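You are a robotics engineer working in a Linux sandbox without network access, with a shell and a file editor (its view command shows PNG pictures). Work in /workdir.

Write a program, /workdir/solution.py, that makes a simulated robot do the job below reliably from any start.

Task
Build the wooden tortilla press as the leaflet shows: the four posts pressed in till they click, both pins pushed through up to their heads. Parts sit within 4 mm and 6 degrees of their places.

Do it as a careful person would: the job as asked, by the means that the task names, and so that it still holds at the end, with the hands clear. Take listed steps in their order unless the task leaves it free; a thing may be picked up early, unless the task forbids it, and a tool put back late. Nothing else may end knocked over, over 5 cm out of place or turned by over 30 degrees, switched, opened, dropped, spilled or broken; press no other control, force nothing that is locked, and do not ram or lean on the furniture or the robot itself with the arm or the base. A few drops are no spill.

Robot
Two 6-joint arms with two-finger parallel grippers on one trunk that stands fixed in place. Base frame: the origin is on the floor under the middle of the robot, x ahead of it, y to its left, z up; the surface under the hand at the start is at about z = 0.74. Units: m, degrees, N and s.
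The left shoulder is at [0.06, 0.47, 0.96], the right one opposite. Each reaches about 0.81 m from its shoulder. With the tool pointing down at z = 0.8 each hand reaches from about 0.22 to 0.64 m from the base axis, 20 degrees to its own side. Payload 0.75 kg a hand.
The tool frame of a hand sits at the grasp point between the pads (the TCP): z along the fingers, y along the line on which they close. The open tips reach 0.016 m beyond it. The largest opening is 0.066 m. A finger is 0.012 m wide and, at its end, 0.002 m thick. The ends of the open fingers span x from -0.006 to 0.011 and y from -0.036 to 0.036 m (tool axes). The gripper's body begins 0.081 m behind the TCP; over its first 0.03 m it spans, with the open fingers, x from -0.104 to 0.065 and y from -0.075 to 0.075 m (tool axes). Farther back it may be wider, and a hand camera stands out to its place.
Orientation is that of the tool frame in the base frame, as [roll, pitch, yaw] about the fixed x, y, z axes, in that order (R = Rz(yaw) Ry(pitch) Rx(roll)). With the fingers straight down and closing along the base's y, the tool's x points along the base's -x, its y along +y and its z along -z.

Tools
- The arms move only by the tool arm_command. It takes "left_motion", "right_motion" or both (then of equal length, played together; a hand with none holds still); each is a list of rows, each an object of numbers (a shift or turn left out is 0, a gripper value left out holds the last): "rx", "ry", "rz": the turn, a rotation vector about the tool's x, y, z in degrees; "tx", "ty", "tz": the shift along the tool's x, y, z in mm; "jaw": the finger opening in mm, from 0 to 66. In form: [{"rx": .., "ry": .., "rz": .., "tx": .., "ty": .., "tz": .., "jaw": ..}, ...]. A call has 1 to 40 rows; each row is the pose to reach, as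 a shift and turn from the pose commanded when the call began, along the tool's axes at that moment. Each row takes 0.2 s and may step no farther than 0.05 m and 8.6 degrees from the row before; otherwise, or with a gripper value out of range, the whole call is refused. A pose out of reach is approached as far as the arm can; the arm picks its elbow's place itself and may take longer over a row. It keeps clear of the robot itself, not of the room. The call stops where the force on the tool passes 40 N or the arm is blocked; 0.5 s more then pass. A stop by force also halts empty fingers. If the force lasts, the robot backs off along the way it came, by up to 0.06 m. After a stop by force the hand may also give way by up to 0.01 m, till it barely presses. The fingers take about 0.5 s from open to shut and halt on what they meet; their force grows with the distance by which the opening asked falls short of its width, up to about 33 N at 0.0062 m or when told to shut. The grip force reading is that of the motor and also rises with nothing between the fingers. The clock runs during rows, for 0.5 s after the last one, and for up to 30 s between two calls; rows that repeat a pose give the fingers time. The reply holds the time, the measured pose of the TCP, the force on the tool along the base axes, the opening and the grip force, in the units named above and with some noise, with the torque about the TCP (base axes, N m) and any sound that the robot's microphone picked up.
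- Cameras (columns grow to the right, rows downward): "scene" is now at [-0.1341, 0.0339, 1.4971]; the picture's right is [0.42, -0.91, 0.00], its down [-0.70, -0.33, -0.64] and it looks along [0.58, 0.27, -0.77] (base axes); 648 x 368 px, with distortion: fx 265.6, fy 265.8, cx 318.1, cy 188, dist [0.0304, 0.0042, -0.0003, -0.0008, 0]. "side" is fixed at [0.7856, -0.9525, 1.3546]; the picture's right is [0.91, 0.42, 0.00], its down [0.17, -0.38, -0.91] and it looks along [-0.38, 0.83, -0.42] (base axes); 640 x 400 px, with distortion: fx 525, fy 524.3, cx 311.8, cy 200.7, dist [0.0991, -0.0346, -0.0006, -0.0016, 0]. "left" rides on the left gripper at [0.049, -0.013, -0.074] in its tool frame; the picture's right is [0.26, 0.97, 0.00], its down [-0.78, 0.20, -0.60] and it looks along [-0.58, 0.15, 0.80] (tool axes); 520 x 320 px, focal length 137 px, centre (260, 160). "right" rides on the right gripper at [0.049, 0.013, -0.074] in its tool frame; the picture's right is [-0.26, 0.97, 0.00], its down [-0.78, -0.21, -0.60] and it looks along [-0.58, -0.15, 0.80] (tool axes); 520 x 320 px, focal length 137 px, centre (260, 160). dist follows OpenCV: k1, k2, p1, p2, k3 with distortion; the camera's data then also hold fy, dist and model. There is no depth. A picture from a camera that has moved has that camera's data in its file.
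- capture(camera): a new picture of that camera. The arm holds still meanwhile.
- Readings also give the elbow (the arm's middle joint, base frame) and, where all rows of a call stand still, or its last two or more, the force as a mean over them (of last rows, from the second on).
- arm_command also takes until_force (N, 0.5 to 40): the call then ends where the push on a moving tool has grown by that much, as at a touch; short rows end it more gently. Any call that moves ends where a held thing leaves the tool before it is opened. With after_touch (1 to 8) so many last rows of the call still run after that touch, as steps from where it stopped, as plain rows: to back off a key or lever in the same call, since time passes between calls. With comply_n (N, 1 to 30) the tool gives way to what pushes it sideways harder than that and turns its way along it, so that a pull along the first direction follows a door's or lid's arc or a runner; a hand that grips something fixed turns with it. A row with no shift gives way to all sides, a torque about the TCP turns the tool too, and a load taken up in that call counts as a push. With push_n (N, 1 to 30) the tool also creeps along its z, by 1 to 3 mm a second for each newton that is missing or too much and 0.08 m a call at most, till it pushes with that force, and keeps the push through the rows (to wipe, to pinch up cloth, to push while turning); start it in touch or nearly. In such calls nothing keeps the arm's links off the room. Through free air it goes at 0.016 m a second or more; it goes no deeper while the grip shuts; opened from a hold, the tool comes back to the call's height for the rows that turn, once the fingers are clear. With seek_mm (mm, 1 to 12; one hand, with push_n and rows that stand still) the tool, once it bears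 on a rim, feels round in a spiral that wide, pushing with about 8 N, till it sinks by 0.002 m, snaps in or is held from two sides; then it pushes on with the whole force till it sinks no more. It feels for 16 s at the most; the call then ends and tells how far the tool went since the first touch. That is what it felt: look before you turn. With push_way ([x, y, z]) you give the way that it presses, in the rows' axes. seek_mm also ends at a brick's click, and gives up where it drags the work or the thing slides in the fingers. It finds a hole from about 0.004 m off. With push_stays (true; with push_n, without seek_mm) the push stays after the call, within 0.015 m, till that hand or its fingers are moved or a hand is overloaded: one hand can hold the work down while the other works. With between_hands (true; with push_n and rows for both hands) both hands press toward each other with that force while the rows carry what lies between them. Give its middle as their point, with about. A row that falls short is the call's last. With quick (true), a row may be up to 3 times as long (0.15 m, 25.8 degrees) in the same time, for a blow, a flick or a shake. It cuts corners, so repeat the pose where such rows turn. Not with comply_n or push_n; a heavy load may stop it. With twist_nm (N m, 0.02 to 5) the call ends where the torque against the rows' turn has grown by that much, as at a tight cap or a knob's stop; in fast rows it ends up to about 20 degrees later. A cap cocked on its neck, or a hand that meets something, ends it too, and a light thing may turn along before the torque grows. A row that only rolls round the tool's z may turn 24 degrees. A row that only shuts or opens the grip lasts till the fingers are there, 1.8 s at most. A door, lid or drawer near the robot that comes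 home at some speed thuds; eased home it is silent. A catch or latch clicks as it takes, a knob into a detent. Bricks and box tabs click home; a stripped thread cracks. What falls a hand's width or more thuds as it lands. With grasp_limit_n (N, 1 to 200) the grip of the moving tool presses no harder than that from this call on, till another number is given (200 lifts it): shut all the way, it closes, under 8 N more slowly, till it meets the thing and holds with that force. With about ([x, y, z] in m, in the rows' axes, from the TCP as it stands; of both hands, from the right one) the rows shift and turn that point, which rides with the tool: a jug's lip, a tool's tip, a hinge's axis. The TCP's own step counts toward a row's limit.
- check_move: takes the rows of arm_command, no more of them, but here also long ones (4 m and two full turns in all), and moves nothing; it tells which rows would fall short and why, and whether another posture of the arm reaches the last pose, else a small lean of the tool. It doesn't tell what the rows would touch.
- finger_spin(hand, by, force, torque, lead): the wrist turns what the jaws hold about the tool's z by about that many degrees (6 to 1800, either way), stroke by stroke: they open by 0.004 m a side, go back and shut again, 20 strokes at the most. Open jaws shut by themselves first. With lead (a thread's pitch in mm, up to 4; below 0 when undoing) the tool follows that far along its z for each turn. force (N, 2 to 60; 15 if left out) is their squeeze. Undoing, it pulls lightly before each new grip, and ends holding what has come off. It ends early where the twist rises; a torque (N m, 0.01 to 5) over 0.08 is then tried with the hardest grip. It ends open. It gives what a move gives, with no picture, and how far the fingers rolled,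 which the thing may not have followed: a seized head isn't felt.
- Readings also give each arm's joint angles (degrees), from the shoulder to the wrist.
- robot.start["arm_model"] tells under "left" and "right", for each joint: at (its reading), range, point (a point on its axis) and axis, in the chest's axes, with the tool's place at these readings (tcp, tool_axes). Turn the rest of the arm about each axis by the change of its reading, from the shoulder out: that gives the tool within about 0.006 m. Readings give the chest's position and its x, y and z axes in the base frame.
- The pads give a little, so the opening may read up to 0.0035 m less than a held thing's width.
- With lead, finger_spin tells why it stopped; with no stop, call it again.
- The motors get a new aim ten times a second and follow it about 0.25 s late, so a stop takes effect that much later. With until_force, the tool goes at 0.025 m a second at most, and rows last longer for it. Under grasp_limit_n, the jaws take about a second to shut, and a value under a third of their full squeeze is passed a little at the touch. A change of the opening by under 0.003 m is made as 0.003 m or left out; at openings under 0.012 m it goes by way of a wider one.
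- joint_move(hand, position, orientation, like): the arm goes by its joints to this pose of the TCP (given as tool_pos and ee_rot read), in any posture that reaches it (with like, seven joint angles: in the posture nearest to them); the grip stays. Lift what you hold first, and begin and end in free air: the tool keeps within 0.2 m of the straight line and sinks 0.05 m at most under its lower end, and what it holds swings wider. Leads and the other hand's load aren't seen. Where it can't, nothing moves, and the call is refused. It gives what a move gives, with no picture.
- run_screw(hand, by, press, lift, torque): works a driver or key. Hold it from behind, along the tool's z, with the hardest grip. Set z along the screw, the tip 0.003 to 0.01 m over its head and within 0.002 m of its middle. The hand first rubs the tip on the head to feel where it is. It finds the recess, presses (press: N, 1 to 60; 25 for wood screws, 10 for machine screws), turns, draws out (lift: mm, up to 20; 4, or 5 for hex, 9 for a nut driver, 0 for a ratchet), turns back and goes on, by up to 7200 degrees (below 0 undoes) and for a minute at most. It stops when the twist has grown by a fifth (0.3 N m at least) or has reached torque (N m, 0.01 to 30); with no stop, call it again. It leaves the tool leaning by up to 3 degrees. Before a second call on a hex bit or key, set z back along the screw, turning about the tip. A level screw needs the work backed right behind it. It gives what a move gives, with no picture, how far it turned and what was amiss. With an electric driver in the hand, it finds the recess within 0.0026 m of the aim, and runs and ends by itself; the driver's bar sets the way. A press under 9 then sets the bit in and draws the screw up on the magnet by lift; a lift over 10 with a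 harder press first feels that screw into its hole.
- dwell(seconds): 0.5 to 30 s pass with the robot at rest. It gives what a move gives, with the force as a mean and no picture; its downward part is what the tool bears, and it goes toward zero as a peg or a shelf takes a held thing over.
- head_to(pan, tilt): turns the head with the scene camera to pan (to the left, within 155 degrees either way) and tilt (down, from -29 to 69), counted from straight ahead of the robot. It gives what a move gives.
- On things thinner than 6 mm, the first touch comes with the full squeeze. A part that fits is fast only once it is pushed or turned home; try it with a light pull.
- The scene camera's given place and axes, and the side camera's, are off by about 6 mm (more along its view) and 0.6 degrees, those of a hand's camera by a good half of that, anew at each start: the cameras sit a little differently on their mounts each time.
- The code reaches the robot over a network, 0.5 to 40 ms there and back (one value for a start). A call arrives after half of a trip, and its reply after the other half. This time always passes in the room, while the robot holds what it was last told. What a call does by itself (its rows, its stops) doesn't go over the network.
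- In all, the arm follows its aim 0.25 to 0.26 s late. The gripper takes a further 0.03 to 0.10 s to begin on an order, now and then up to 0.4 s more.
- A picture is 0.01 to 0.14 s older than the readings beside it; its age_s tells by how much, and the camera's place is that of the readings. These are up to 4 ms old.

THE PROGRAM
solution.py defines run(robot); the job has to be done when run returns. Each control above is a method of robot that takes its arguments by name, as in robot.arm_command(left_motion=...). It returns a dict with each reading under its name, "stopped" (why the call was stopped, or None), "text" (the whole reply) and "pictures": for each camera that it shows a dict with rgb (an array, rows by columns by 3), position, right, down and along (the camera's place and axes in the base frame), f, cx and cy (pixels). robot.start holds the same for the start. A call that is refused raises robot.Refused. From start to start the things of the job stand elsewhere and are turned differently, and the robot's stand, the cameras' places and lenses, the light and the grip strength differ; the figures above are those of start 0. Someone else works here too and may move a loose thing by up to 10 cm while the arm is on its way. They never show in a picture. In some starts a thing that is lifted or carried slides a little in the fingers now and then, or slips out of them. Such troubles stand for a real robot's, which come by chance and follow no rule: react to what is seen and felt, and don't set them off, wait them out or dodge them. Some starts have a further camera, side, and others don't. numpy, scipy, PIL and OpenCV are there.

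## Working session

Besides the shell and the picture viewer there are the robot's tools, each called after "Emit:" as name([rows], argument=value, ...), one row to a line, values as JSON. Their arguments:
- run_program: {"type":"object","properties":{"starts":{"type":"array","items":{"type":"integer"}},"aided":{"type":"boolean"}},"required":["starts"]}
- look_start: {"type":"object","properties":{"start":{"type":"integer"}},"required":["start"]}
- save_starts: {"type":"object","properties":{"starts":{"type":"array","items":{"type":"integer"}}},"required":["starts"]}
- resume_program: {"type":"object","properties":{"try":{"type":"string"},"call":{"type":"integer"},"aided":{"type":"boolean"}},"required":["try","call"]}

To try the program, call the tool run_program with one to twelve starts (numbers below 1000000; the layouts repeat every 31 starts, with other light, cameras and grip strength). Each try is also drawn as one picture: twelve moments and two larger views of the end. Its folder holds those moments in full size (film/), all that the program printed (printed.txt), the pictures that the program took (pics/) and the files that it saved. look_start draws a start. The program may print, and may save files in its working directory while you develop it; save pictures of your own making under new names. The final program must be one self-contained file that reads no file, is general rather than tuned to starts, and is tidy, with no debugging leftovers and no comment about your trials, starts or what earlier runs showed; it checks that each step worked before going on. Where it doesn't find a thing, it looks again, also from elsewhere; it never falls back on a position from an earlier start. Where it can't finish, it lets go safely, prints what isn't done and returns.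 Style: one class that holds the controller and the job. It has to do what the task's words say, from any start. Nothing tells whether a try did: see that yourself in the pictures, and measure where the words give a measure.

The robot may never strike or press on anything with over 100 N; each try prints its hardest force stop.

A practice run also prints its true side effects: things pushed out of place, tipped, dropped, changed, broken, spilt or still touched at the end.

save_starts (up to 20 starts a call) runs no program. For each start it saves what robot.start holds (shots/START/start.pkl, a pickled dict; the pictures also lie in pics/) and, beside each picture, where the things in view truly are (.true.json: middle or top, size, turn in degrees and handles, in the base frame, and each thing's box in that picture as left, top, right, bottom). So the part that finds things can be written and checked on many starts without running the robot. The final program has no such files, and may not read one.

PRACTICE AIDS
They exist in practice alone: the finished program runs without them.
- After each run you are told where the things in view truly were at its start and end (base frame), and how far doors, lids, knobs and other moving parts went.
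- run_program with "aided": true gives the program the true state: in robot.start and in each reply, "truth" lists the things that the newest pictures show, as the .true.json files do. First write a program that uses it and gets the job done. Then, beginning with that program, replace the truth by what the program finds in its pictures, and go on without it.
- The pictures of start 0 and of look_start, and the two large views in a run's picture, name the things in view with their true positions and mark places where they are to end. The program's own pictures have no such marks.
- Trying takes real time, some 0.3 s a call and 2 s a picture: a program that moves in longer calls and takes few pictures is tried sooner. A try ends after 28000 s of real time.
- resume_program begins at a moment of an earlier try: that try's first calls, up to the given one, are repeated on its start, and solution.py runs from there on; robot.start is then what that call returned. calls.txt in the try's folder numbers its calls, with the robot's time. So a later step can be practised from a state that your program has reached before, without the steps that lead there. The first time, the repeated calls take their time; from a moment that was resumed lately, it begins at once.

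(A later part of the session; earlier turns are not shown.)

```bash
cd /workdir && cat src/cc_detect.py src/e_find.py
```

```text
COLOUR_CELLS = (66, 190, 110)


def within(bounds, places, margin=0.0):
    return ((places[..., :2] > bounds[0] - margin) & (places[..., :2] < bounds[1] + margin)).all(-1)


def find_table(picture, camera):
    """The lowest and highest x and y of the table: the first long, straight edges on the way out from its middle.
    Its far edge is out of reach."""
    def edge(way, start, end, span):
        values = np.arange(start, end, 0.004)
        spots = TABLE * Z + values[:, None, None] * way + np.linspace(*span, 80)[:, None] * np.abs(np.cross(Z, way))
        pixels = project(picture, apply(inverse(camera), spots)).astype(np.float32)
        seen = features(cv2.remap(picture["rgb"].astype(np.float32), pixels, None, cv2.INTER_LINEAR))
        steps = seen[5:] - seen[:-5]
        steps = np.percentile((steps * unit(np.median(steps, 1, keepdims=True))).sum(2), 25, axis=1)
        first = np.argmax(np.r_[steps[:-1] > 0.05, True])
        return (values[first + steps[first:first + 5].argmax()] + 0.01) * way.sum()

    return np.array([[edge(-X, -0.33, -0.14, (-0.25, 0.6)), edge(-Y, 0.15, 0.7, (0.3, 0.8))],
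                     [0.86, edge(Y, 0.5, 1.05, (0.3, 0.8))]])


def pixel_rays(picture):
    """The way that each pixel looks, in the camera's frame."""
    height, width = picture["rgb"].shape[:2]
    pixels = np.stack(np.meshgrid(np.arange(width), np.arange(height)), -1).reshape(-1, 1, 2) + 0.5
    fx, fy = picture["f"], picture.get("fy", picture["f"])
    matrix = np.array([[fx, 0, picture["cx"]], [0, fy, picture["cy"]], [0, 0, 1]])
    flat = cv2.undistortPoints(pixels, matrix, np.array(picture.get("dist", [0.0] * 5)))[:, 0]
    return unit(np.c_[flat, np.ones(len(flat))])


def evened(picture, table):
    """The features of all pixels, with the light evened out by those that should show the table."""
    rgb, wanted = picture["rgb"].astype(np.float32) + 1, np.array(COLOURS["table"], np.float32)
    table = table.reshape(rgb.shape[:2])
    light = np.median(rgb[table] if table.sum() > 300 else rgb.reshape(-1, 3), 0)
    for scatter in ((0.12, 0.06, 0.06), (0.05, 0.03, 0.018)):
        miss = (features(rgb * wanted / light) - features(wanted)) / scatter
        weight = (table * np.exp(-0.5 * (miss ** 2).sum(2)))[..., None]
        sums = cv2.GaussianBlur(np.dstack([rgb * weight + light / 100, weight + 0.01]).astype(np.float32), (0, 0), 22)
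        light = sums[..., :3] / sums[..., 3:]
    return features(rgb * wanted / light).reshape(-1, 3).astype(np.float32)


def colour_cells(seen):
    return np.ravel_multi_index(((seen - [0.9, -1.4, -0.3]) / 0.02).astype(int).T, COLOUR_CELLS, mode="clip")


@lru_cache(None)
def likelihood(colour, upward):
    """How likely each cell of features is on a face of this colour, in chance shade, glare and overexposure."""
    random, count = np.random.default_rng(0), 200000

    def either(chance, usual, rare):
        return np.where(random.random((count, 1)) < chance, rare, usual)

    def normal(mean, scatter, columns=1):
        return random.normal(mean, scatter, (count, columns))

    shade = either(0.25 if upward else 0.85, normal(0.02, 0.1), normal(-0.6, 0.35))
    warmth, saturation = 1 + normal(1, 0.25) * [0, 0.25, 0.7], np.ptp(colour) / max(colour)
    looks = colour * np.exp(shade * warmth + normal(0, 0.01 + saturation ** 3 / 8, 3))
    glare = either(0.3 if upward else 0.1, normal(0, 1500), normal(0, 100) ** 2) * np.exp(2 * shade)
    looks = np.minimum(np.sqrt(np.maximum(looks ** 2 + glare, 25)), normal(255, 35) * normal(1, 0.06, 3))
    mirrored = COLOURS["table"] * np.exp(shade * random.random((count, 1)))
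    looks += either(0.3 if upward else 0.6, 0, np.abs(normal(0, 0.25))) * (mirrored - looks) + normal(0, 1.5, 3)
    cells = np.bincount(colour_cells(features(looks.clip(0))), minlength=np.prod(COLOUR_CELLS)).reshape(COLOUR_CELLS)
    return (gaussian_filter(cells.astype(np.float32), 0.6).ravel() / (count * 0.02 ** 3) + 0.01).astype(np.float16)


def read_view(picture, camera, scene, bounds, suspects):
    """What is left to explain in a picture: for each pixel its ray, how far off the scene lies there, its colour, and
    how likely that colour is for the scene. The light is judged by the table where none of the suspects may lie."""
    rays = pixel_rays(picture) @ camera[:3, :3].T
    hit = cast(scene, camera[:3, 3], rays)
    spots = camera[:3, 3] + rays * hit.depth[:, None]
    table = (hit.thing < 0) & within(bounds, spots, -0.015) & (cast(suspects, camera[:3, 3], rays).thing < 0)
    seen, usual = evened(picture, table), np.zeros(len(rays), np.float32)
    cells, codes = colour_cells(seen), (hit.colour @ [2 ** 17, 2 ** 9, 2] + (hit.normal[:, 2] > 0.3)).astype(int)
    for code, first in zip(*np.unique(codes, return_index=True)):
        usual[codes == code] = likelihood(tuple(hit.colour[first]), code % 2)[cells[codes == code]]
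    miss = seen - features(np.array(COLOURS["table"], np.float32))
    plain = miss[table & (norm(miss / [0.08, 0.06, 0.04], axis=1) < 1)]
    grain = (plain.T @ plain + 0.01 * np.eye(3)) / (len(plain) + 30)
    bare = np.exp(-0.5 * (miss @ np.linalg.inv(grain) * miss).sum(1)) / np.sqrt(np.linalg.det(2 * np.pi * grain))
    usual = np.where(hit.thing < 0, 0.3 * likelihood(COLOURS["table"], False)[cells] + bare, usual)
    odd = np.isin(hit.colour[:, 2], [COLOURS["paper"][2], COLOURS["robot"][2]]).reshape(picture["rgb"].shape[:2])
    trusted = within(bounds, spots, -0.005) > cv2.dilate(odd.astype(np.uint8), np.ones((9, 9))).ravel()
    return Record(picture=picture, camera=camera, rays=rays, depth=hit.depth, cells=cells, usual=usual + 0.1,
                  most=np.where(trusted, 3, 0.2))


def evidence(view, model):
    """For each solid, its sides and its top, how much each pixel speaks for it. Paper may be printed on."""
    maps = {colour: [np.log(likelihood(colour, upward)[view.cells] / view.usual)
                     .clip(-1 if colour == COLOURS["paper"] else -3, view.most) for upward in (False, True)]
            for colour in set(map(tuple, model.colours))}
    return np.array([maps[tuple(colour)] for colour in model.colours], np.float32)


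def rough_score(view, shape, maps, poses, thin=1):
    """How well each pose of the shape explains the picture, by points on its surface."""
    samples, relative = shape.surface, (inverse(view.camera) @ poses).astype(np.float32)
    points = apply(relative, samples.points[::thin].astype(np.float32))
    points[..., 2] = np.maximum(points[..., 2], 0.02)
    facing = -np.einsum("hnc,hnc->hn", points, samples.normals[::thin] @ np.swapaxes(relative[:, :3, :3], 1, 2))
    pixels = project(view.picture, points) + 0.5
    index = np.where(in_frame(view.picture, pixels, 0), pixels.astype(int) @ [1, view.picture["rgb"].shape[1]], -1)
    shows = (facing > 0) & (index >= 0) & (norm(points, axis=2) < view.depth[index] + 0.005)
    upward = (poses[:, 2, :3] @ samples.normals[::thin].T > 0.3).astype(int)
    area = facing / points[..., 2] ** 3 * samples.area * thin * view.picture["f"] ** 2
    return (maps[samples.solids[::thin], upward, index] * area * shows).sum(1)


def exact_score(view, model, maps, pose):
    """How well the model explains the picture, pixel by pixel."""
    middle = apply(pose, model.middle[None])[0] - view.camera[:3, 3]
    near = np.flatnonzero(middle @ middle - np.maximum(view.rays @ middle, 0) ** 2 < model.radius ** 2)
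    hit = cast([(model, pose)], view.camera[:3, 3], view.rays[near])
    shows = (hit.thing == 0) & (hit.depth < view.depth[near] + 0.005)
    return maps[hit.solid, (hit.normal[:, 2] > 0.3).astype(int), near][shows].sum()


def suggest(view, shape, maps, level, allowed, count):
    """The likeliest poses in which the shape lies about, unlike each other. The function level gives the height of
    what lies under places, and allowed tells where it may be."""
    random, eye = np.random.default_rng(0), view.camera[:3, 3]

    def lying(ways, places):
        return shift(np.c_[places[:, :2], level(places)]) @ turn(Z, places[:, 2]) @ shape.lies[ways]

    spots = eye + view.rays * (view.depth - 0.02)[:, None]
    chance = cv2.blur(maps[0].max(0).reshape(view.picture["rgb"].shape[:2]), (3, 3)).ravel().clip(0) ** 3
    chance *= allowed(spots, shape.model.radius) * (spots[:, 2] < TABLE + 0.05 + shape.model.radius)
    if not chance.any():
        return []
    seeds = random.choice(len(chance), 5000, p=chance / chance.sum(dtype=float))
    ways = random.integers(len(shape.lies), size=len(seeds))
    places = np.c_[spots[seeds, :2], random.random(len(seeds)) * 360]
    own = random.choice(shape.surface.points[shape.surface.solids == 0], len(seeds))
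    own = apply(lying(ways, places), own[:, None])[:, 0]
    depths = (own[:, 2] - eye[2]) / np.minimum(view.rays[seeds, 2], -0.01)
    places[:, :2] += (eye + view.rays[seeds] * depths[:, None] - own)[:, :2]
    size, extents = shape.model.radius, np.ptp(apply(shape.lies, shape.model.corners), axis=1)
    extents[:, 2] = 70 * extents[:, :2].min(1) / extents[:, :2].max(1)
    for thin, keep, scale in ((4, 120, 0.4), (3, 60, 0.25), (2, 40, 0.15), (1, 25, 0.1), (1, 20, 0.05), (1, count, 0)):
        score = rough_score(view, shape, maps, lying(ways, places), thin)
        score[~allowed(places, 0)] = 0
        kept, free = [], score > 0
        while free.any() and len(kept) < keep:
            kept.append(np.argmax(score * free))
            apart = places - places[kept[-1]]
            elsewhere = (norm(apart[:, :2], axis=1) > size / 2) | (np.cos(np.radians(apart[:, 2])) < 0.85)
            free &= elsewhere | (ways != ways[kept[-1]])
        if not kept or not scale:
            return list(lying(ways[kept], places[kept])) if kept else []
        noise = random.normal(size=(len(kept), 25, 3)) * np.linspace(0, 1, 25)[:, None] ** 2 * extents[ways[kept], None]
        noise = apply(turn(Z, places[kept, 2]), scale * noise)
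        ways, places = np.repeat(ways[kept], 25), (places[kept][:, None] + noise).reshape(-1, 3)


def leanings(view, shape, maps, near, blocks):
    """The likeliest poses near a point in which the shape has a corner on the table and leans on one of the boxes."""
    random, eye, corners = np.random.default_rng(0), view.camera[:3, 3], shape.model.corners - shape.model.middle
    poses = shift(np.tile(near, (600, 1)))
    poses[:, :3, :3] = Rotation.random(len(poses), random_state=0).as_matrix()
    for keep, tries, degrees, scatter in ((150, 8, 12, 0.3), (50, 20, 12, 0.15), (20, 40, 7, 0.08), (6, 60, 4, 0.04)):
        noise = random.normal(size=(len(poses), tries, 6)) * np.linspace(0, 1, tries)[:, None] ** 0.5
        poses, noise = np.repeat(poses, tries, 0), noise.reshape(-1, 6)
        poses[:, :3, :3] = Rotation.from_rotvec(degrees * noise[:, 3:], degrees=True).as_matrix() @ poses[:, :3, :3]
        rays = poses[:, :3, 3] + scatter * shape.model.radius * noise[:, :3] - eye
        heights = TABLE - (corners @ poses[:, 2, :3].T).min(0)
        poses[:, :3, 3] = eye + rays * ((heights - eye[2]) / rays[:, 2])[:, None]
        own = poses @ shift(-shape.model.middle)
        gaps = distances(apply(own, shape.surface.points[::6]), blocks).min(1)
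        score = rough_score(view, shape, maps, own, 3) / (1 + (gaps / (scatter * 0.1)) ** 2)
        index = score.reshape(-1, tries).argmax(1) + np.arange(0, len(score), tries)
        poses = poses[index[np.argsort(-score[index])[:keep]]]
    return list(poses @ shift(-shape.model.middle))

    # ------------------------------------------------------------ finding

    def level(self, thing):
        """A function that gives the height of what the thing would lie on at some places."""
        holders = [each for each in self.known() if each is not thing and each.kind in thing.shape.holders]

        def height(places):
            result = np.full(len(places), TABLE)
            for holder in holders:
                own, half = placed(self.pose(holder), holder.shape.blocks)[0]
                above = (np.abs((places[:, :2] - own[:2, 3]) @ own[:2, :2]) < half[:2]).all(1)
                result[above] = np.maximum(result[above], own[2, 3] + half[2] + 0.01 * (holder.kind == "rest"))
            return result

        return height

    def laid(self, thing, pose):
        """The pose nearest to this one in which the thing lies on what is under it."""
        shape = thing.shape
        lies, middle = shape.lies, apply(pose, shape.model.middle[None])
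        if thing.kind == "pin":
            rest = self.first("rest")
            lies = lies[:1] if distances(middle, placed(self.pose(rest), rest.shape.blocks))[0] < 0.02 else lies[1:]
        lies = (lies[:, None] @ shape.symmetries).reshape(-1, 4, 4)
        lie = lies[(lies[:, 2, :3] @ pose[2, :3]).argmax()]
        turned = pose @ inverse(lie)
        yaw = np.degrees(np.arctan2(turned[1, 0] - turned[0, 1], turned[0, 0] + turned[1, 1]))
        return shift(np.r_[middle[0, :2], self.level(thing)(middle)]) @ turn(Z, yaw) @ lie

    def judge(self, view, maps, thing, pose, leaning=False):
        """Fits the thing to the picture from this pose on, and rates the outcome by its colours and its edges."""
        shape = thing.shape
        self.put(thing, None, pose, np.zeros((6, 6)))
        doubt = self.freedom(thing, 3, 5, (3, 9) if leaning else shape.wobble)
        doubt[:3, :3] += np.diag((0.05 * np.ptp(shape.model.corners, axis=0) * (np.abs(pose[2, :3]) < 0.1)) ** 2)
        result = fit(view.picture, view.camera, self.scene(thing), 0,
                     doubt + self.doubt(thing, view.picture["camera"]) / 4 + spread(1.2, 0.3), 6)
        if not result:
            return Record(score=0)
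        pose = pose @ from_twist(result.twist)
        sunk = max(TABLE - apply(pose, shape.model.corners)[:, 2].min(), 0) * leaning
        ray = apply(pose, shape.model.middle[None])[0] - view.camera[:3, 3]
        pose = shift(ray * sunk / min(ray[2], -0.01)) @ pose
        gap = distances(apply(pose, shape.skin), self.furniture(*self.family(thing))).min()
        unlikely = gap < -0.012 or (leaning and (gap > 5 * MM or sunk > 9 * MM))
        colour = 0 if unlikely else max(exact_score(view, shape.model, maps, pose), 0)
        return Record(pose=pose if leaning else self.laid(thing, pose), doubt=doubt, fit=result, share=result.share,
                      score=colour * (result.share + 0.05) ** 1.5)

    def detect(self, picture, thing, near=None):
        """Seeks the thing anew in a picture, near a point or anywhere. Gives how well it was met, 0 if not at all."""
        shape, before, close = thing.shape, self.pose(thing), among(picture["camera"].parent, self.arms.values())
        view = read_view(picture, self.pose(picture["camera"]), self.scene(None, *self.family(thing)), self.table,
                         [(shape.model, before)] * thing.found)
        maps = evidence(view, shape.model)

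        def allowed(places, margin):
            inside = within(self.table, places, margin + 0.03)
            return inside if near is None else inside & (norm(places[:, :2] - near[:2], axis=1) < 0.14 + margin)

        def best_of(poses, *more, leaning=False):
            options = [self.judge(view, maps, thing, pose, leaning) for pose in poses] + list(more)
            return max(options, key=lambda option: option.score, default=Record(score=0))

        best = best_of(suggest(view, shape, maps, self.level(thing), allowed, 8)
                       + [self.laid(thing, before)] * thing.found)
        if best.score:
            pivots = np.array([shape.model.middle, shape.model.solids[0].corners.mean(0)])
            middle, core = shift(apply(best.pose, pivots))
            best = best_of([pivot @ turn(Z, angle) @ inverse(pivot) @ best.pose for pivot, angle in
                            ((middle, 180), (core, 0), (core, 90), (core, 180), (core, 270))], best)
            if close and shape.mass and best.share < 0.75:
                poses = leanings(view, shape, maps, middle[:3, 3], self.furniture(thing))
                leaning = best_of([best.pose] + poses, leaning=True)
                best = leaning if leaning.score > best.score and leaning.share > best.share + 0.12 else best
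        if best.score < (100 if close else 15) or best.share < (GOOD_SHARE if close else 0.35):
            self.put(thing, None, before, self.freedom(thing))
            return 0
        self.put(thing, None, best.pose, best.doubt)
        thing.found, thing.missed = True, 0
        if close or best.share > SURE_SHARE:
            self.loosen(thing, self.freedom(thing, 40, 20, (0, 0)))
            self.take_in(picture, thing, best.fit)
        return best.share

    def vagueness(self, arm, tool, thing):
        """How vague a picture from this pose of the tool would leave the place of the thing's lead."""
        camera = self.cameras[arm.side]
        edges = outline(self.lenses[arm.side], tool @ camera.pose, self.scene(thing, arm), 0)
        doubt = np.linalg.inv(edges.jacobian.T @ edges.jacobian + np.linalg.inv(self.freedom(thing)))
        lever = adjoint(shift(-thing.shape.lead))[:3]
        return np.sqrt(np.trace(lever @ doubt @ lever.T) + (0.4 * MM) ** 2)

    def inspect(self, arm, point, distance, thing=None, roll=None, gap=0.018):
        """Brings the hand's camera to where it sees the point well, and the thing if one is given, and takes a
        picture. Gives None where the arm can't get there."""
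        tilt, lean, spin = combinations((0, 20, 35, 50, 65), range(0, 360, 30), range(0, 360, 20))
        tools = (shift(point) @ turn(Z, lean) @ turn(Y, tilt) @ turn(Z, spin - lean) @ turn(X, 180)
                 @ shift(0, 0, -distance))
        cost, bends = self.reach(arm, tools[:, None])
        joints = np.nan_to_num(postures(arm.side, tools)[np.arange(len(tools)), bends])
        cost += ((tilt - 15) / 40) ** 2 + np.abs(joints - arm.joints).max(1) / 150
        if roll is not None:
            cost += ((joints[:, 5] - roll) / 40) ** 2
        if thing:
            cost += 6 * hidden(apply(inverse(tools) @ self.pose(thing), thing.shape.skin)).mean(1)
        for earlier in self.viewpoints:
            cost += 2 * (norm(tools[:, :3] - earlier[:3], axis=(1, 2)) < 0.7)
        index = cost.reshape(-1, 18).argmin(1) + 18 * np.arange(len(cost) // 18)
        options = []
        for i in index[np.argsort(cost[index])][:np.isfinite(cost[index]).sum()]:
            goal = joints[i] - arm.basis @ arm.errors
            if len(options) < (20 if thing else 1) and self.path_room(arm, [goal, goal], WIDEST)[0].min() > gap:
                options.append((cost[i] + (2 * np.log(self.vagueness(arm, tools[i], thing)) if thing else 0), i))
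        if not options:
            return None
        i = min(options)[1]
        self.travel(arm, tools[i], bends[i], None if arm.held else WIDEST)
        return self.photograph(arm.side)

    def spot(self, arm, part, *more):
        """Looks at the part in the other hand from where it shows best. Gives whether the view from there is good."""
        picture = self.inspect(arm, self.middle(part), 0.11, part, gap=0.035)
        if picture:
            self.study(picture, (part, *more))
        return bool(picture) and self.vagueness(arm, self.pose(arm), part) < 1.4 * MM

    def close_up(self, point, distance, thing=None):
        """A picture of the point by the hand that is nearer to it, or else by the other."""
        for arm in sorted(self.arms.values(), key=lambda arm: norm(point - SHOULDERS[arm.side]) + 0.2 * bool(arm.held)):
            if norm(point[:2] - self.pose(self.other(arm))[:2, 3]) < 0.35:
                self.stand_by(self.other(arm))
            for farther in (0, 0.08):
                picture = self.inspect(arm, point, distance + farther, thing)
                if picture:
                    return picture
        return None

    def overview(self):
        for arm in self.arms.values():
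            self.park(arm)
        return self.photograph("scene")

    def confirm(self, thing):
        """Finds the thing anew in a close picture of where it seems to be."""
        for _ in range(3):
            near = self.middle(thing)
            picture = self.close_up(near, 0.05 + thing.shape.model.radius, thing)
            if not picture:
                break
            self.study(picture)
            share = self.detect(picture, thing, near)
            if not share:
                break
            if share > SURE_SHARE - 0.05 * len(self.viewpoints) and norm(self.middle(thing) - near) < 0.04:
                thing.sure = True
                break
            self.viewpoints.append(self.pose(picture["camera"].parent))
        self.viewpoints.clear()
        return thing.sure

    def search_pictures(self, thing):
        """Pictures in which a missing part may show: of where it is likely, from the head, then of all the table."""
        likely = [self.middle(each) for each in self.known()
                  if each is thing or (thing.kind, each.kind) == ("pin", "rest")]
        yield from (self.close_up(np.r_[point[:2], TABLE], 0.16) for point in likely[::-1])
        yield self.overview()
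        spots = np.array([(x, y, TABLE) for x in np.linspace(self.table[0, 0] + 0.08, 0.7, 4)
                          for y in np.linspace(*self.table[:, 1] + (0.12, -0.15), 6)])
        start = likely[-1] if likely else np.zeros(3)
        yield from (self.close_up(spot, 0.17) for spot in spots[np.argsort(norm(spots - start, axis=1))])

    def locate(self, part):
        """Makes sure where a part is, looking ever farther afield."""
        part.sure = False
        if part.found and self.confirm(part):
            return
        for picture in filter(None, self.search_pictures(part)):
            self.study(picture)
            if self.detect(picture, part) and self.confirm(part):
                return
        part.found = False
        raise Setback(f"the {part.kind} is nowhere to be seen")

    def take_stock(self):
        """Finds from the head all that is missing or has moved. Only large things are seen well enough from there."""
        picture = self.overview()
        self.study(picture)
        self.table = find_table(picture, self.pose(picture["camera"]))
        for thing in self.things:
            if thing.parent is None and (not thing.sure or thing.missed > 1) and thing.kind != "pin":
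                thing.sure = self.detect(picture, thing) > SURE_SHARE and thing.kind in LARGE

    def survey(self):
        """Makes sure of every loose part that is in doubt."""
        for thing in self.things:
            if thing.kind not in FIXTURES and thing.parent is None and (not thing.sure or thing.missed > 1):
                self.locate(thing)

    def calibrate(self, arm):
        """Learns the arm's errors from how the large things look from several postures."""
        marks = [thing for thing in self.things if thing.sure and thing.kind in LARGE and thing.kind != "leaflet"]
        marks.sort(key=lambda thing: norm(self.middle(thing) - SHOULDERS[arm.side]))
        for thing, roll in zip(marks * 3, (0, 60, -60)):
            picture = self.inspect(arm, self.middle(thing), 0.18, roll=roll, gap=0.035)
            if picture:
                self.study(picture)
        self.park(arm)
        arm.calibrated = True
```

```bash
cd /workdir && cat src/c_vision.py src/d_sense.py
```

```text
# ---------------------------------------------------------------- pictures

SHADES = np.array([[0.6], [0.15]])  # how bright an upright face is beside a level one: in the light, and away from it


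def stated_pose(picture):
    pose = shift(picture["position"])
    pose[:3, :3] = Rotation.from_matrix(np.c_[picture["right"], picture["down"], picture["along"]]).as_matrix()
    return pose


def project(picture, points):
    """Pixels of points that are given in the camera's frame."""
    x, y = points[..., 0] / points[..., 2], points[..., 1] / points[..., 2]
    if "dist" in picture:
        k1, k2, p1, p2, k3 = picture["dist"]
        r = np.minimum(x * x + y * y, 3)
        grow = 1 + r * (k1 + r * (k2 + r * k3))
        x, y = x * grow + 2 * p1 * x * y + p2 * (r + 2 * x * x), y * grow + p1 * (r + 2 * y * y) + 2 * p2 * x * y
    return np.stack([picture["f"] * x + picture["cx"], picture.get("fy", picture["f"]) * y + picture["cy"]], -1) - 0.5


def in_frame(picture, pixels, border=3):
    return ((pixels > border) & (pixels < np.array(picture["rgb"].shape[1::-1]) - 1 - border)).all(-1)


def cast(scene, eye, rays):
    """What each ray meets first among the scene's (model, pose) pairs and the table."""
    count = len(rays)
    hit = Record(depth=np.where(rays[:, 2] < -1e-3, (TABLE - eye[2]) / np.minimum(rays[:, 2], -1e-3), 9.0) + 0.006,
                 thing=np.full(count, -1), solid=np.zeros(count, int), normal=np.tile(Z, (count, 1)),
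                 colour=np.tile(np.array(COLOURS["table"], float), (count, 1)))
    for k, (model, pose) in enumerate(scene):
        origin, ways = (eye - pose[:3, 3]) @ pose[:3, :3], rays @ pose[:3, :3]
        middle = model.middle - origin
        index = np.flatnonzero(middle @ middle - np.maximum(ways @ middle, 0) ** 2 < model.radius ** 2)
        for first in range(0, len(index), 2000):
            near = index[first:first + 2000]
            slope = (ways[near] @ model.planes[..., :3].reshape(-1, 3).T).reshape(len(near), *model.planes.shape[:2])
            slope[np.abs(slope) < 1e-9] = 1e-9
            reach = -(model.planes[..., :3] @ origin + model.planes[..., 3]) / slope
            entries = np.where(slope < 0, reach, -9)
            face, entry = entries.argmax(2), entries.max(2)
            entry[(entry > np.where(slope > 0, reach, 9).min(2)) | (entry < 0)] = 99
            rows = np.flatnonzero(entry.min(1) < hit.depth[near])
            solid, near = entry[rows].argmin(1), near[rows]
            hit.depth[near], hit.thing[near], hit.solid[near] = entry[rows, solid], k, solid
            hit.normal[near] = model.planes[solid, face[rows, solid], :3] @ pose[:3, :3].T
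            hit.colour[near] = model.colours[solid]
    return hit


def features(colours):
    """Brightness and two hues, scaled so that a change of light moves them little."""
    level = colours.sum(-1) / 3 + 15
    return np.stack([0.35 * np.log(level), (colours[..., 0] - colours[..., 1]) / level,
                     (colours[..., 1] - colours[..., 2]) / level], -1)


def shine_shifts(model, index, sight, pull):
    """Of a steel shaft only the shine has edges. Gives how far inside they tend to lie, in pixels, for either flank."""
    steel = (model.colours == COLOURS["steel"]).all(1)
    radial = model.edges[index, :3] * [1, 0, 1]
    flanks = np.cross(radial, sight)[:, 1:2] * [1, -1] > 0
    shifts = -0.4 * (pull * radial).sum(1) * steel[model.owner[index]]
    return (shifts[:, None] * flanks)[:, :2 * steel.any()]


def outline(picture, camera, scene, k, gap=2.0):
    """Samples of the edges of the scene's k-th thing that should show, about gap pixels apart."""
    model, pose = scene[k]
    edges, relative = model.edges, inverse(camera) @ pose
    sight = edges[:, :3] - inverse(relative)[:3, 3]
    front = [(sight * edges[:, i:i + 3]).sum(1) < 0 for i in (6, 9)]
    sharp = (edges[:, 6:9] * edges[:, 9:12]).sum(1) < 0.6
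    points = apply(relative, edges[:, :3])
    index = np.flatnonzero(((front[0] != front[1]) | (front[0] & sharp)) & (points[:, 2] > 0.01))
    points = points[index]
    pixels = project(picture, points)
    steps = project(picture, points + edges[index, 3:6] @ relative[:3, :3].T * edges[index, 12:]) - pixels
    run = np.cumsum(np.minimum(norm(steps, axis=1), gap)) // gap
    keep = in_frame(picture, pixels) & (np.diff(run, prepend=0) > 0)
    index, points, pixels, steps = index[keep], points[keep], pixels[keep], unit(steps[keep])
    normals = np.c_[-steps[:, 1], steps[:, 0]]
    distance, aside = norm(points, axis=1), np.c_[normals, np.zeros(len(index))] * 0.8 / picture["f"]
    rays = unit(np.vstack([points / points[:, 2:] + way * aside for way in (-1, 1)])) @ camera[:3, :3].T
    hit = Record(**{name: value.reshape(2, len(index), *value.shape[1:])
                    for name, value in vars(cast(scene, camera[:3, 3], rays)).items()})
    slack = 0.002 + 3 * distance / picture["f"]
    own = (hit.thing == k) & (hit.solid == model.owner[index]) & (np.abs(hit.depth - distance) < 2 * slack)
    differs = (hit.colour[0] != hit.colour[1]).any(1) | (model.creases & (hit.normal.prod(0).sum(1) < 0.7))
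    good = own.any(0) & differs & (own | (hit.depth > distance - 0.6 * slack)).all(0)
    lit = hit.colour[:, :, None] * (SHADES + (1 - SHADES) * np.clip(hit.normal[..., 2:, None], 0, 1))
    pull = picture["f"] / points[:, 2:] * np.c_[normals, -(normals * points[:, :2]).sum(1) / points[:, 2]]
    pull = pull @ relative[:3, :3]
    shine = shine_shifts(model, index, sight[index], pull)
    pixels = pixels + normals * shine.sum(1, keepdims=True)
    return Record(pixels=pixels[good], normals=normals[good], sides=lit[:, good], shine=shine[good],
                  jacobian=np.c_[pull, np.cross(edges[index, :3], pull)][good])


def responses(picture, edges, reach):
    """For places on each edge's normal, half a pixel apart: how much they look like that edge, the same by the plain
    step in colour, which peaks right on the edge, and the colours there."""
    offsets = np.arange(-reach - 1, reach + 1.01, 0.5)
    image = picture.setdefault("float", picture["rgb"].astype(np.float32))
    colours = 0
    for aside in (-1, 0, 1):
        centres = edges.pixels + aside * edges.normals[:, ::-1] * [1, -1]
        grid = (centres[:, None] + edges.normals[:, None] * offsets[:, None]).astype(np.float32)
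        colours = colours + cv2.remap(image, grid, None, cv2.INTER_LINEAR, borderMode=cv2.BORDER_REPLICATE) / 3
    seen = features(colours)
    step, likeness = seen[:, 4:] - seen[:, :-4], 0
    for expected in np.swapaxes(features(edges.sides[1]) - features(edges.sides[0]), 0, 1):
        scale = np.c_[np.full(len(expected), 0.2), np.repeat(0.1 + 0.22 * norm(expected[:, 1:], axis=1)[:, None], 2, 1)]
        actual, wanted = step / scale[:, None], (expected / scale)[:, None]
        part = np.clip((actual * wanted).sum(2) / ((wanted ** 2).sum(2) + 1e-6), 0.5, 1.4)
        likeness = np.maximum(likeness, np.exp(-0.5 * ((actual - part[..., None] * wanted) ** 2).sum(2)))
    plain_step = colours[:, 4:] - colours[:, :-4]
    return offsets[2:-2], norm(step, axis=2) * likeness, norm(plain_step, axis=2) * likeness, colours


def match(picture, edges, reach):
    """The offset in pixels and the strength of the best edge near each sample."""
    offsets, response, steep, colours = responses(picture, edges, reach)
    rows = np.arange(len(response))
    peak = (steep >= np.roll(steep, 1, 1)) & (steep > np.roll(steep, -1, 1))
    peak[:, [0, -1]] = False
    best = (np.sqrt(response) * peak * np.exp(-0.5 * (offsets / reach) ** 2)).argmax(1)
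    slope = np.einsum("nsc,nc->ns", colours[:, 3:-1] - colours[:, 1:-3], colours[rows, best + 4] - colours[rows, best])
    window = np.clip(best[:, None] + np.arange(-3, 4), 0, len(offsets) - 1)
    weight = np.maximum(slope[rows[:, None], window], 0)
    weight = np.maximum(weight - 0.3 * weight.max(1, keepdims=True), 0) + 1e-9
    return (weight * offsets[window]).sum(1) / weight.sum(1), response[rows, best] * peak[rows, best]


def root(covariance):
    values, vectors = np.linalg.eigh(covariance)
    return vectors * np.sqrt(np.maximum(values, 1e-14))


def search(picture, edges, factor):
    """The twist that lays the samples best on edges, by a random search that narrows. The factor is the root of the
    twist's covariance."""
    thin = slice(None, None, len(edges.pixels) // 200 + 1)
    edges = Record(pixels=edges.pixels[thin], normals=edges.normals[thin], sides=edges.sides[:, thin],
                   jacobian=edges.jacobian[thin])
    moves = (edges.jacobian @ factor).astype(np.float32)
    scatter = np.percentile(norm(moves, axis=1), 80)
    if scatter < 0.7:
        return np.zeros(len(factor))
    reach = int(np.clip(3.5 * scatter, 4, 40))
    response = np.minimum(responses(picture, edges, reach)[1], 0.15).astype(np.float32)
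    response[:, [0, -1]] = 0
    random = np.random.default_rng(0)
    trials = random.normal(size=(int(np.clip(400 * scatter, 400, 4000)), len(factor)))
    first = np.arange(len(moves)) * response.shape[1]
    for blur, scale in ((0.6, 0.5), (0.45, 0.3), (0.3, 0.15), (0.15, 0.08), (0, 0)):
        soft = cv2.GaussianBlur(response, (0, 1), max(1.0, blur * min(scatter, 12))).ravel()
        places = np.clip(2 * (trials.astype(np.float32) @ moves.T + reach) + 0.5, 0, 4 * reach).astype(int)
        score = soft[first + places].sum(1) - 0.03 * (trials ** 2).sum(1)
        best = np.vstack([trials[np.argsort(-score)[:19]], np.zeros(len(factor))])
        trials = np.vstack([best, np.repeat(best, 40, 0)
                            + scale * random.normal(size=(800, len(factor))) * random.random((800, 1))])
    return factor @ best[0]


def fit(picture, camera, scene, k, covariance, fewest=10):
    """Fits the scene's k-th thing to the picture. Gives the twist of the thing, its information matrix and how
    many of its edges were met; None where too little of it shows. The shifts of a shine are fitted along."""
    model, pose = scene[k]

    def sample(twist):
        edges = outline(picture, camera, scene[:k] + [(model, pose @ from_twist(twist[:6]))] + scene[k + 1:], k)
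        if len(twist) > 6:
            edges.pixels += edges.normals * (edges.shine @ twist[6:])[:, None]
        edges.jacobian = np.c_[edges.jacobian, edges.shine]
        return edges

    edges = sample(np.zeros(6))
    if len(edges.pixels) < fewest:
        return None
    extra = np.eye(edges.shine.shape[1])
    factor = block_diag(root(covariance), extra)
    twist = search(picture, edges, factor)
    for reach in (3, 2, 1.5) if twist.any() else (2,):
        edges = sample(twist) if twist.any() else edges
        if len(edges.pixels) < fewest:
            return None
        offsets, strength = match(picture, edges, reach)
        trust, start = np.clip(strength / 0.15, 0, 1) ** 2 * (strength > 0.025), twist
        for _ in range(6):
            misses = offsets - edges.jacobian @ (twist - start)
            weight = trust / (1 + (misses / (0.3 * reach)) ** 2) ** 2 / 0.6 ** 2
            information = edges.jacobian.T @ (edges.jacobian * weight[:, None])
            evidence = edges.jacobian.T @ (weight * offsets) + information @ start
            twist = factor @ np.linalg.solve(factor.T @ information @ factor + np.eye(len(twist)), factor.T @ evidence)
    slack = np.clip(0.4 * MM * norm(edges.jacobian[:, :3], axis=1), 0.8, 1.3)
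    met = np.clip((strength - 0.015) / 0.05, 0, 1) * (np.abs(offsets - edges.jacobian @ (twist - start)) < slack)
    plain = np.clip(norm(features(edges.sides[1, :, 0]) - features(edges.sides[0, :, 0]), axis=1) / 0.4, 0.25, 1)
    lost = information[:6, 6:] @ np.linalg.inv(information[6:, 6:] + extra) @ information[6:, :6]
    return Record(relative=inverse(camera) @ pose @ from_twist(twist[:6]), twist=twist[:6],
                  information=information[:6, :6] - lost, slope=(evidence - information @ twist)[:6], count=len(met),
                  share=met @ plain / plain.sum())


# ---------------------------------------------------------------- the controller and the job

# An arm's errors: joint offsets, give per N m, a part that changes from posture to posture, the shoulder's shift.
LOCAL, STAND = slice(12, 18), slice(18, 21)
LOCAL_ERROR = np.array([0.05, 0.05, 0.07, 0.12, 0.12, 0.15])
ARM_ERROR = np.r_[[1.5, 1.5, 2, 3, 3, 3], [1e-4, 0.12, 0.25, 0.8, 0.8, 1e-4], LOCAL_ERROR, [4 * MM] * 3]
GOOD_SHARE, SURE_SHARE = 0.45, 0.65
DRAG_COST = 2.5
PATIENCE = 14
PARKED, STANDING_BY, SHOWING = np.array([[0, -28, 95, 0, 85, 0], [0, -12, 95, 0, 85, 0], [-52, 18, 88, 0, 64, 0.0]])
INVENTORY = ("base", "plate", "leaflet", "board", "tall post", "tall post", "short post", "short post", "block",
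             "rest", "lever", "pin", "pin")
FIXTURES = ("leaflet", "board", "rest")
LARGE = ("base", "plate") + FIXTURES


def among(body, bodies):
    return any(body is each for each in bodies)


def is_held(thing):
    return hasattr(thing.parent, "joints")


class Setback(Exception):
    """Something did not go as planned; the step is worth another try."""


TROUBLES = (Setback, ArithmeticError, LookupError, ValueError, cv2.error)  # a search or a fit may also break down


class PressBuilder:
    def __init__(self, robot):
        self.robot = robot
        self.covariance = np.zeros((0, 0))
        self.bodies, self.things, self.arms, self.cameras = [], [], {}, {}
        self.lenses, self.viewpoints, self.clicked, self.job = robot.start["pictures"], [], False, None
        self.table = np.array([[0.0, -1.0], [1.0, 1.0]])
        for side in SHOULDERS:
            self.arms[side] = Record(
                side=side, errors=np.zeros(len(ARM_ERROR)), states=self.add_states(np.diag(ARM_ERROR ** 2)),
                joints=None, aim=None, way=np.zeros(6), lag=np.array([0, -0.6, -0.3, 0, 0, 0.0]),
                play=np.array([0.3, 0.45, 0.35, 0.12, 0.15, 0.35]),
                held=None, width=0.0, mishaps=0, stopped=False, calibrated=False)
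            self.cameras[side] = self.add_body(self.arms[side], hand_camera_mount(side), spread((2, 2, 4), 0.35))
        head = Record(parent=None, pose=np.eye(4), states=None)
        self.cameras["scene"] = self.add_body(head, np.eye(4), spread((6, 6, 11), 0.6))
        for kind in INVENTORY:
            self.things.append(self.add_body(None, np.eye(4), spread(1, 1), kind=kind, shape=SHAPES[kind], found=False,
                                             sure=False, seen=0, absent=False, missed=0, tried=[], drags=0,
                                             step=None, done=False))
        self.base = self.first("base")
        self.note(robot.start)

    # ------------------------------------------------------------ the estimate

    def add_states(self, covariance):
        first = len(self.covariance)
        self.covariance = block_diag(self.covariance, covariance)
        return np.arange(first, len(self.covariance))

    def add_body(self, parent, pose, covariance, **more):
        self.bodies.append(Record(parent=parent, pose=pose, states=self.add_states(covariance), **more))
        return self.bodies[-1]

    def other(self, arm):
        return self.arms["left" if arm.side == "right" else "right"]

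    def error_basis(self, arm, joints):
        """How the joints' true angles depend on the arm's errors."""
        torques = gravity_torques(chain(arm.side, joints), arm.held.shape.mass if arm.held else 0)
        return np.c_[np.eye(6), np.diag(torques), np.eye(6), np.zeros((6, 3))]

    def arm_frames(self, arm):
        frames = chain(arm.side, arm.joints + arm.basis @ arm.errors)
        return shift(arm.errors[STAND]) @ np.array(frames)

    def pose(self, body):
        """Where an arm's tool, a camera or a thing is in the room."""
        if body is None:
            return np.eye(4)
        return self.arm_frames(body)[-1] if hasattr(body, "joints") else self.pose(body.parent) @ body.pose

    def jacobian(self, body):
        """How the body's twist depends on the filter's states."""
        result = np.zeros((6, len(self.covariance)))
        if hasattr(body, "joints"):
            frames = self.arm_frames(body)
            back = inverse(frames[-1])
            axes = np.array([adjoint(back @ joint)[:, 3:] @ axis for joint, axis in zip(frames, JOINT_AXES)])
            result[:, body.states] = np.radians(axes.T) @ body.basis
            result[:3, body.states[STAND]] = back[:3, :3]
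        elif body is not None:
            result = adjoint(inverse(body.pose)) @ self.jacobian(body.parent)
            if body.states is not None:
                result[:, body.states] += np.eye(6)
        return result

    def relative(self, body, reference):
        """The body's pose as seen from the reference, and the jacobian of its twist."""
        pose = inverse(self.pose(reference)) @ self.pose(body)
        return pose, self.jacobian(body) - adjoint(inverse(pose)) @ self.jacobian(reference)

    def doubt(self, body, reference):
        jacobian = self.relative(body, reference)[1]
        return jacobian @ self.covariance @ jacobian.T

    def measure(self, body, reference, pose, information, slope, floor):
        """Takes in a measured pose of the body as seen from the reference."""
        soften = np.linalg.inv(np.eye(6) + information @ floor)
        information, slope = soften @ information, soften @ slope
        done = np.zeros(len(self.covariance))
        for _ in range(3):
            present, jacobian = self.relative(body, reference)
            miss = to_twist(inverse(present) @ pose) + jacobian @ done
            cross = self.covariance @ jacobian.T
            gain = cross @ np.linalg.inv(np.eye(6) + information @ jacobian @ cross)
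            change = gain @ (information @ miss + slope) - done
            done += change
            for arm in self.arms.values():
                arm.errors += change[arm.states]
            for each in self.bodies:
                each.pose = each.pose @ from_twist(change[each.states])
            if norm(jacobian @ change) < 0.01:
                break
        self.covariance -= gain @ information @ cross.T
        self.covariance = (self.covariance + self.covariance.T) / 2

    def loosen(self, body, covariance):
        self.covariance[np.ix_(body.states, body.states)] += covariance

    def put(self, body, parent, pose, covariance):
        """Forgets what was known of the body and sets it anew."""
        body.parent, body.pose = parent, pose
        self.covariance[body.states] = self.covariance[:, body.states] = 0
        self.loosen(body, covariance)

    def attach(self, body, parent):
        """From now on the body moves with this parent."""
        pose, jacobian = self.relative(body, parent)
        cross = jacobian @ self.covariance
        self.covariance[body.states], self.covariance[:, body.states] = cross, cross.T
        self.covariance[np.ix_(body.states, body.states)] = cross @ jacobian.T
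        body.parent, body.pose = parent, pose

    def note(self, reply):
        """Takes in the readings of a reply."""
        self.clicked |= "snap" in reply["text"].partition("heard:")[2]
        for side, arm in self.arms.items():
            tool = shift(reply[side + "_tool_pos"])
            tool[:3, :3] = Rotation.from_euler("xyz", reply[side + "_ee_rot"], degrees=True).as_matrix()
            sense = -1 if side == "left" else 1
            coarse = np.delete(reply[side + "_joint angles"], 2) * [sense, 1, 1, sense, 1, sense]
            joints = min(postures(side, tool), key=lambda each: np.abs(each - coarse).max())
            joints = joints if np.abs(joints - coarse).max() < 1 else coarse
            if arm.joints is not None and np.abs(joints - arm.joints).max() > 0.1:
                keep = 0.9 * np.exp(-np.abs(joints - arm.joints).max() / 20)
                local = arm.states[LOCAL]
                arm.errors[LOCAL] *= keep
                self.covariance[local] *= keep
                self.covariance[:, local] *= keep
                self.covariance[local, local] += (1 - keep ** 2) * LOCAL_ERROR ** 2
            arm.joints, arm.basis = joints, self.error_basis(arm, joints)
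            arm.opening = reply[side + "_gripper_width"]
        return reply

    # ------------------------------------------------------------ looking

    def middle(self, thing):
        return apply(self.pose(thing), thing.shape.model.middle[None])[0]

    def first(self, kind):
        return self.things[INVENTORY.index(kind)]

    def known(self):
        return [thing for thing in self.things if thing.found]

    def family(self, thing):
        """The thing and all that has been fitted to it."""
        return [thing] + [member for each in self.things if each.parent is thing for member in self.family(each)]

    def robot_scene(self, *without):
        scene = [(PLATFORM_MODEL, np.eye(4))]
        for arm in self.arms.values():
            frames = self.arm_frames(arm)
            fingers = [frames[-1] @ shift(0, way * arm.opening / 2, 0) for way in (1, -1)]
            if not among(arm, without):
                scene += [(LIMB_MODEL, frames[1] @ turn(Y, ELBOW_SET)), (LIMB_MODEL, frames[3]),
                          (BODY_MODEL, frames[-1]), *zip(FINGERTIP_MODELS, fingers), *zip(KNUCKLE_MODELS, fingers)]
        return scene

    def scene(self, first, *without):
        """All that may show in a picture, beginning with the given thing, if any."""
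        things = [first] * bool(first) + [thing for thing in self.known() if not among(thing, (first, *without))]
        return [(thing.shape.model, self.pose(thing)) for thing in things] + self.robot_scene(*without)

    def photograph(self, name):
        reply = self.robot.capture(camera=name)
        picture = dict(reply["pictures"][name], camera=self.cameras[name])
        self.clicked |= "snap" in reply["text"].partition("heard:")[2]
        if name not in self.arms:
            picture["camera"].parent.pose = stated_pose(picture)
        return picture

    def look(self, name, *focus):
        """Takes a picture and learns from it."""
        self.study(self.photograph(name), focus)

    def study(self, picture, focus=()):
        """Fits to the picture all things that are not in doubt."""
        camera, things = picture["camera"], self.known()
        scene = self.scene(None)
        for thing in self.things:
            thing.seen, thing.absent = 0, False
        sighted = [(thing, outline(picture, self.pose(camera), scene, k)) for k, thing in enumerate(things)
                   if thing.sure or among(thing, focus)]
        sighted.sort(key=lambda each: (each[0].missed > 0, -len(each[1].pixels)))
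        standing = [(thing, edges) for thing, edges in sighted if not is_held(thing) and len(edges.pixels) >= 10]
        guess = self.guess_camera(picture, standing) if standing else None
        for thing, edges in sighted:
            if len(edges.pixels) >= 10 or among(thing, focus):
                self.sight(picture, thing, among(thing, focus), None if is_held(thing) else guess)
                guess = None if thing.seen and not is_held(thing) and len(edges.pixels) > 60 else guess

    def guess_camera(self, picture, sighted):
        """Where a camera of doubtful pose is, judged by all that stands in its view; None if it is known well."""
        pose, doubt = self.pose(picture["camera"]), self.doubt(picture["camera"], sighted[0][0])
        edges = Record(pixels=np.vstack([each.pixels for _, each in sighted]),
                       normals=np.vstack([each.normals for _, each in sighted]),
                       sides=np.hstack([each.sides for _, each in sighted]),
                       jacobian=np.vstack([-each.jacobian @ adjoint(inverse(self.pose(thing)) @ pose)
                                           for thing, each in sighted]))
        if np.median(norm(edges.jacobian @ root(doubt), axis=1)) < 2.5:
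            return None
        return pose @ from_twist(search(picture, edges, root(doubt)))

    def sight(self, picture, thing, in_focus, guess=None):
        """Fits one thing to the picture. A thing in focus is also sought farther off, for it may have moved. A held
        pin shows so badly to its own hand's camera that only a gross shift counts."""
        camera, scene, lead = picture["camera"], self.scene(thing), thing.shape.lead[None]
        self.loosen(thing, spread(0.03, 0.02))
        pose, doubt, freedom = self.pose(camera), self.doubt(thing, camera), self.freedom(thing)
        if guess is not None:
            lever = adjoint(inverse(scene[0][1]) @ guess)
            pose, doubt = guess, self.doubt(thing, None) + lever @ spread(3, 0.7) @ lever.T
        doubt = 2 * doubt + thing.shape.blur
        result = fit(picture, pose, scene, 0, doubt)
        wider = fit(picture, pose, scene, 0, doubt + freedom) if in_focus else None
        if wider and wider.share > GOOD_SHARE and (not result or wider.share > result.share + 0.05 + 4 / wider.count):
            result = wider
        if result and result.share > GOOD_SHARE + 2 / result.count:
            gross = norm(apply(from_twist(result.twist), lead) - lead) > 6 * MM
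            if gross or thing.kind != "pin" or thing.parent is not camera.parent:
                self.loosen(thing, freedom * (result is wider))
                self.take_in(picture, thing, result)
        elif result and result.count > 40 and result.share < 0.35:
            thing.absent, thing.missed = True, thing.missed + 1
        return result

    def take_in(self, picture, thing, result):
        """Learns from a fit. How far off a thing is shows worst, and the more so the smaller it seems."""
        ray = unit(inverse(result.relative)[:3, 3] - thing.shape.model.middle)
        depth = 0.1 * norm(result.relative[:3, 3]) ** 2 / (picture["f"] * thing.shape.model.radius)
        floor = thing.shape.blur + block_diag(np.outer(ray, ray) * depth ** 2, np.zeros((3, 3)))
        self.measure(thing, picture["camera"], result.relative, result.information, result.slope, floor)
        thing.seen, thing.missed = result.share, 0

    def freedom(self, thing, millimetres=7, degrees=8, otherwise=(0.3, 0.5)):
        """The covariance of a slide, between the fingers for a held thing and else level, and of what else it does."""
        if is_held(thing):
            axes = inverse(thing.pose) @ shift(0, 0, 0.006) @ turn(X, 90)
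        else:
            axes = inverse(self.pose(thing)) @ shift(self.middle(thing))
        slide = spread((millimetres, millimetres, otherwise[0]), (otherwise[1], otherwise[1], degrees))
        return adjoint(axes) @ slide @ adjoint(axes).T

    def calibrate_mount(self, picture, arm):
        """Finds how a hand's camera sits on its mount from the fingertips in its picture."""
        camera = picture["camera"]
        for model, way in zip(FINGERTIP_MODELS, (1, -1)):
            finger = Record(parent=arm, pose=shift(0, way * arm.opening / 2, 0), states=None)
            scene = [(model, self.pose(finger))] + [each for each in self.robot_scene() if each[0] is not model]
            result = fit(picture, self.pose(camera), scene, 0, 2 * self.doubt(finger, camera))
            if result and result.share > 0.7:
                self.measure(finger, camera, result.relative, result.information, result.slope, spread(0.15, 0.7))
```

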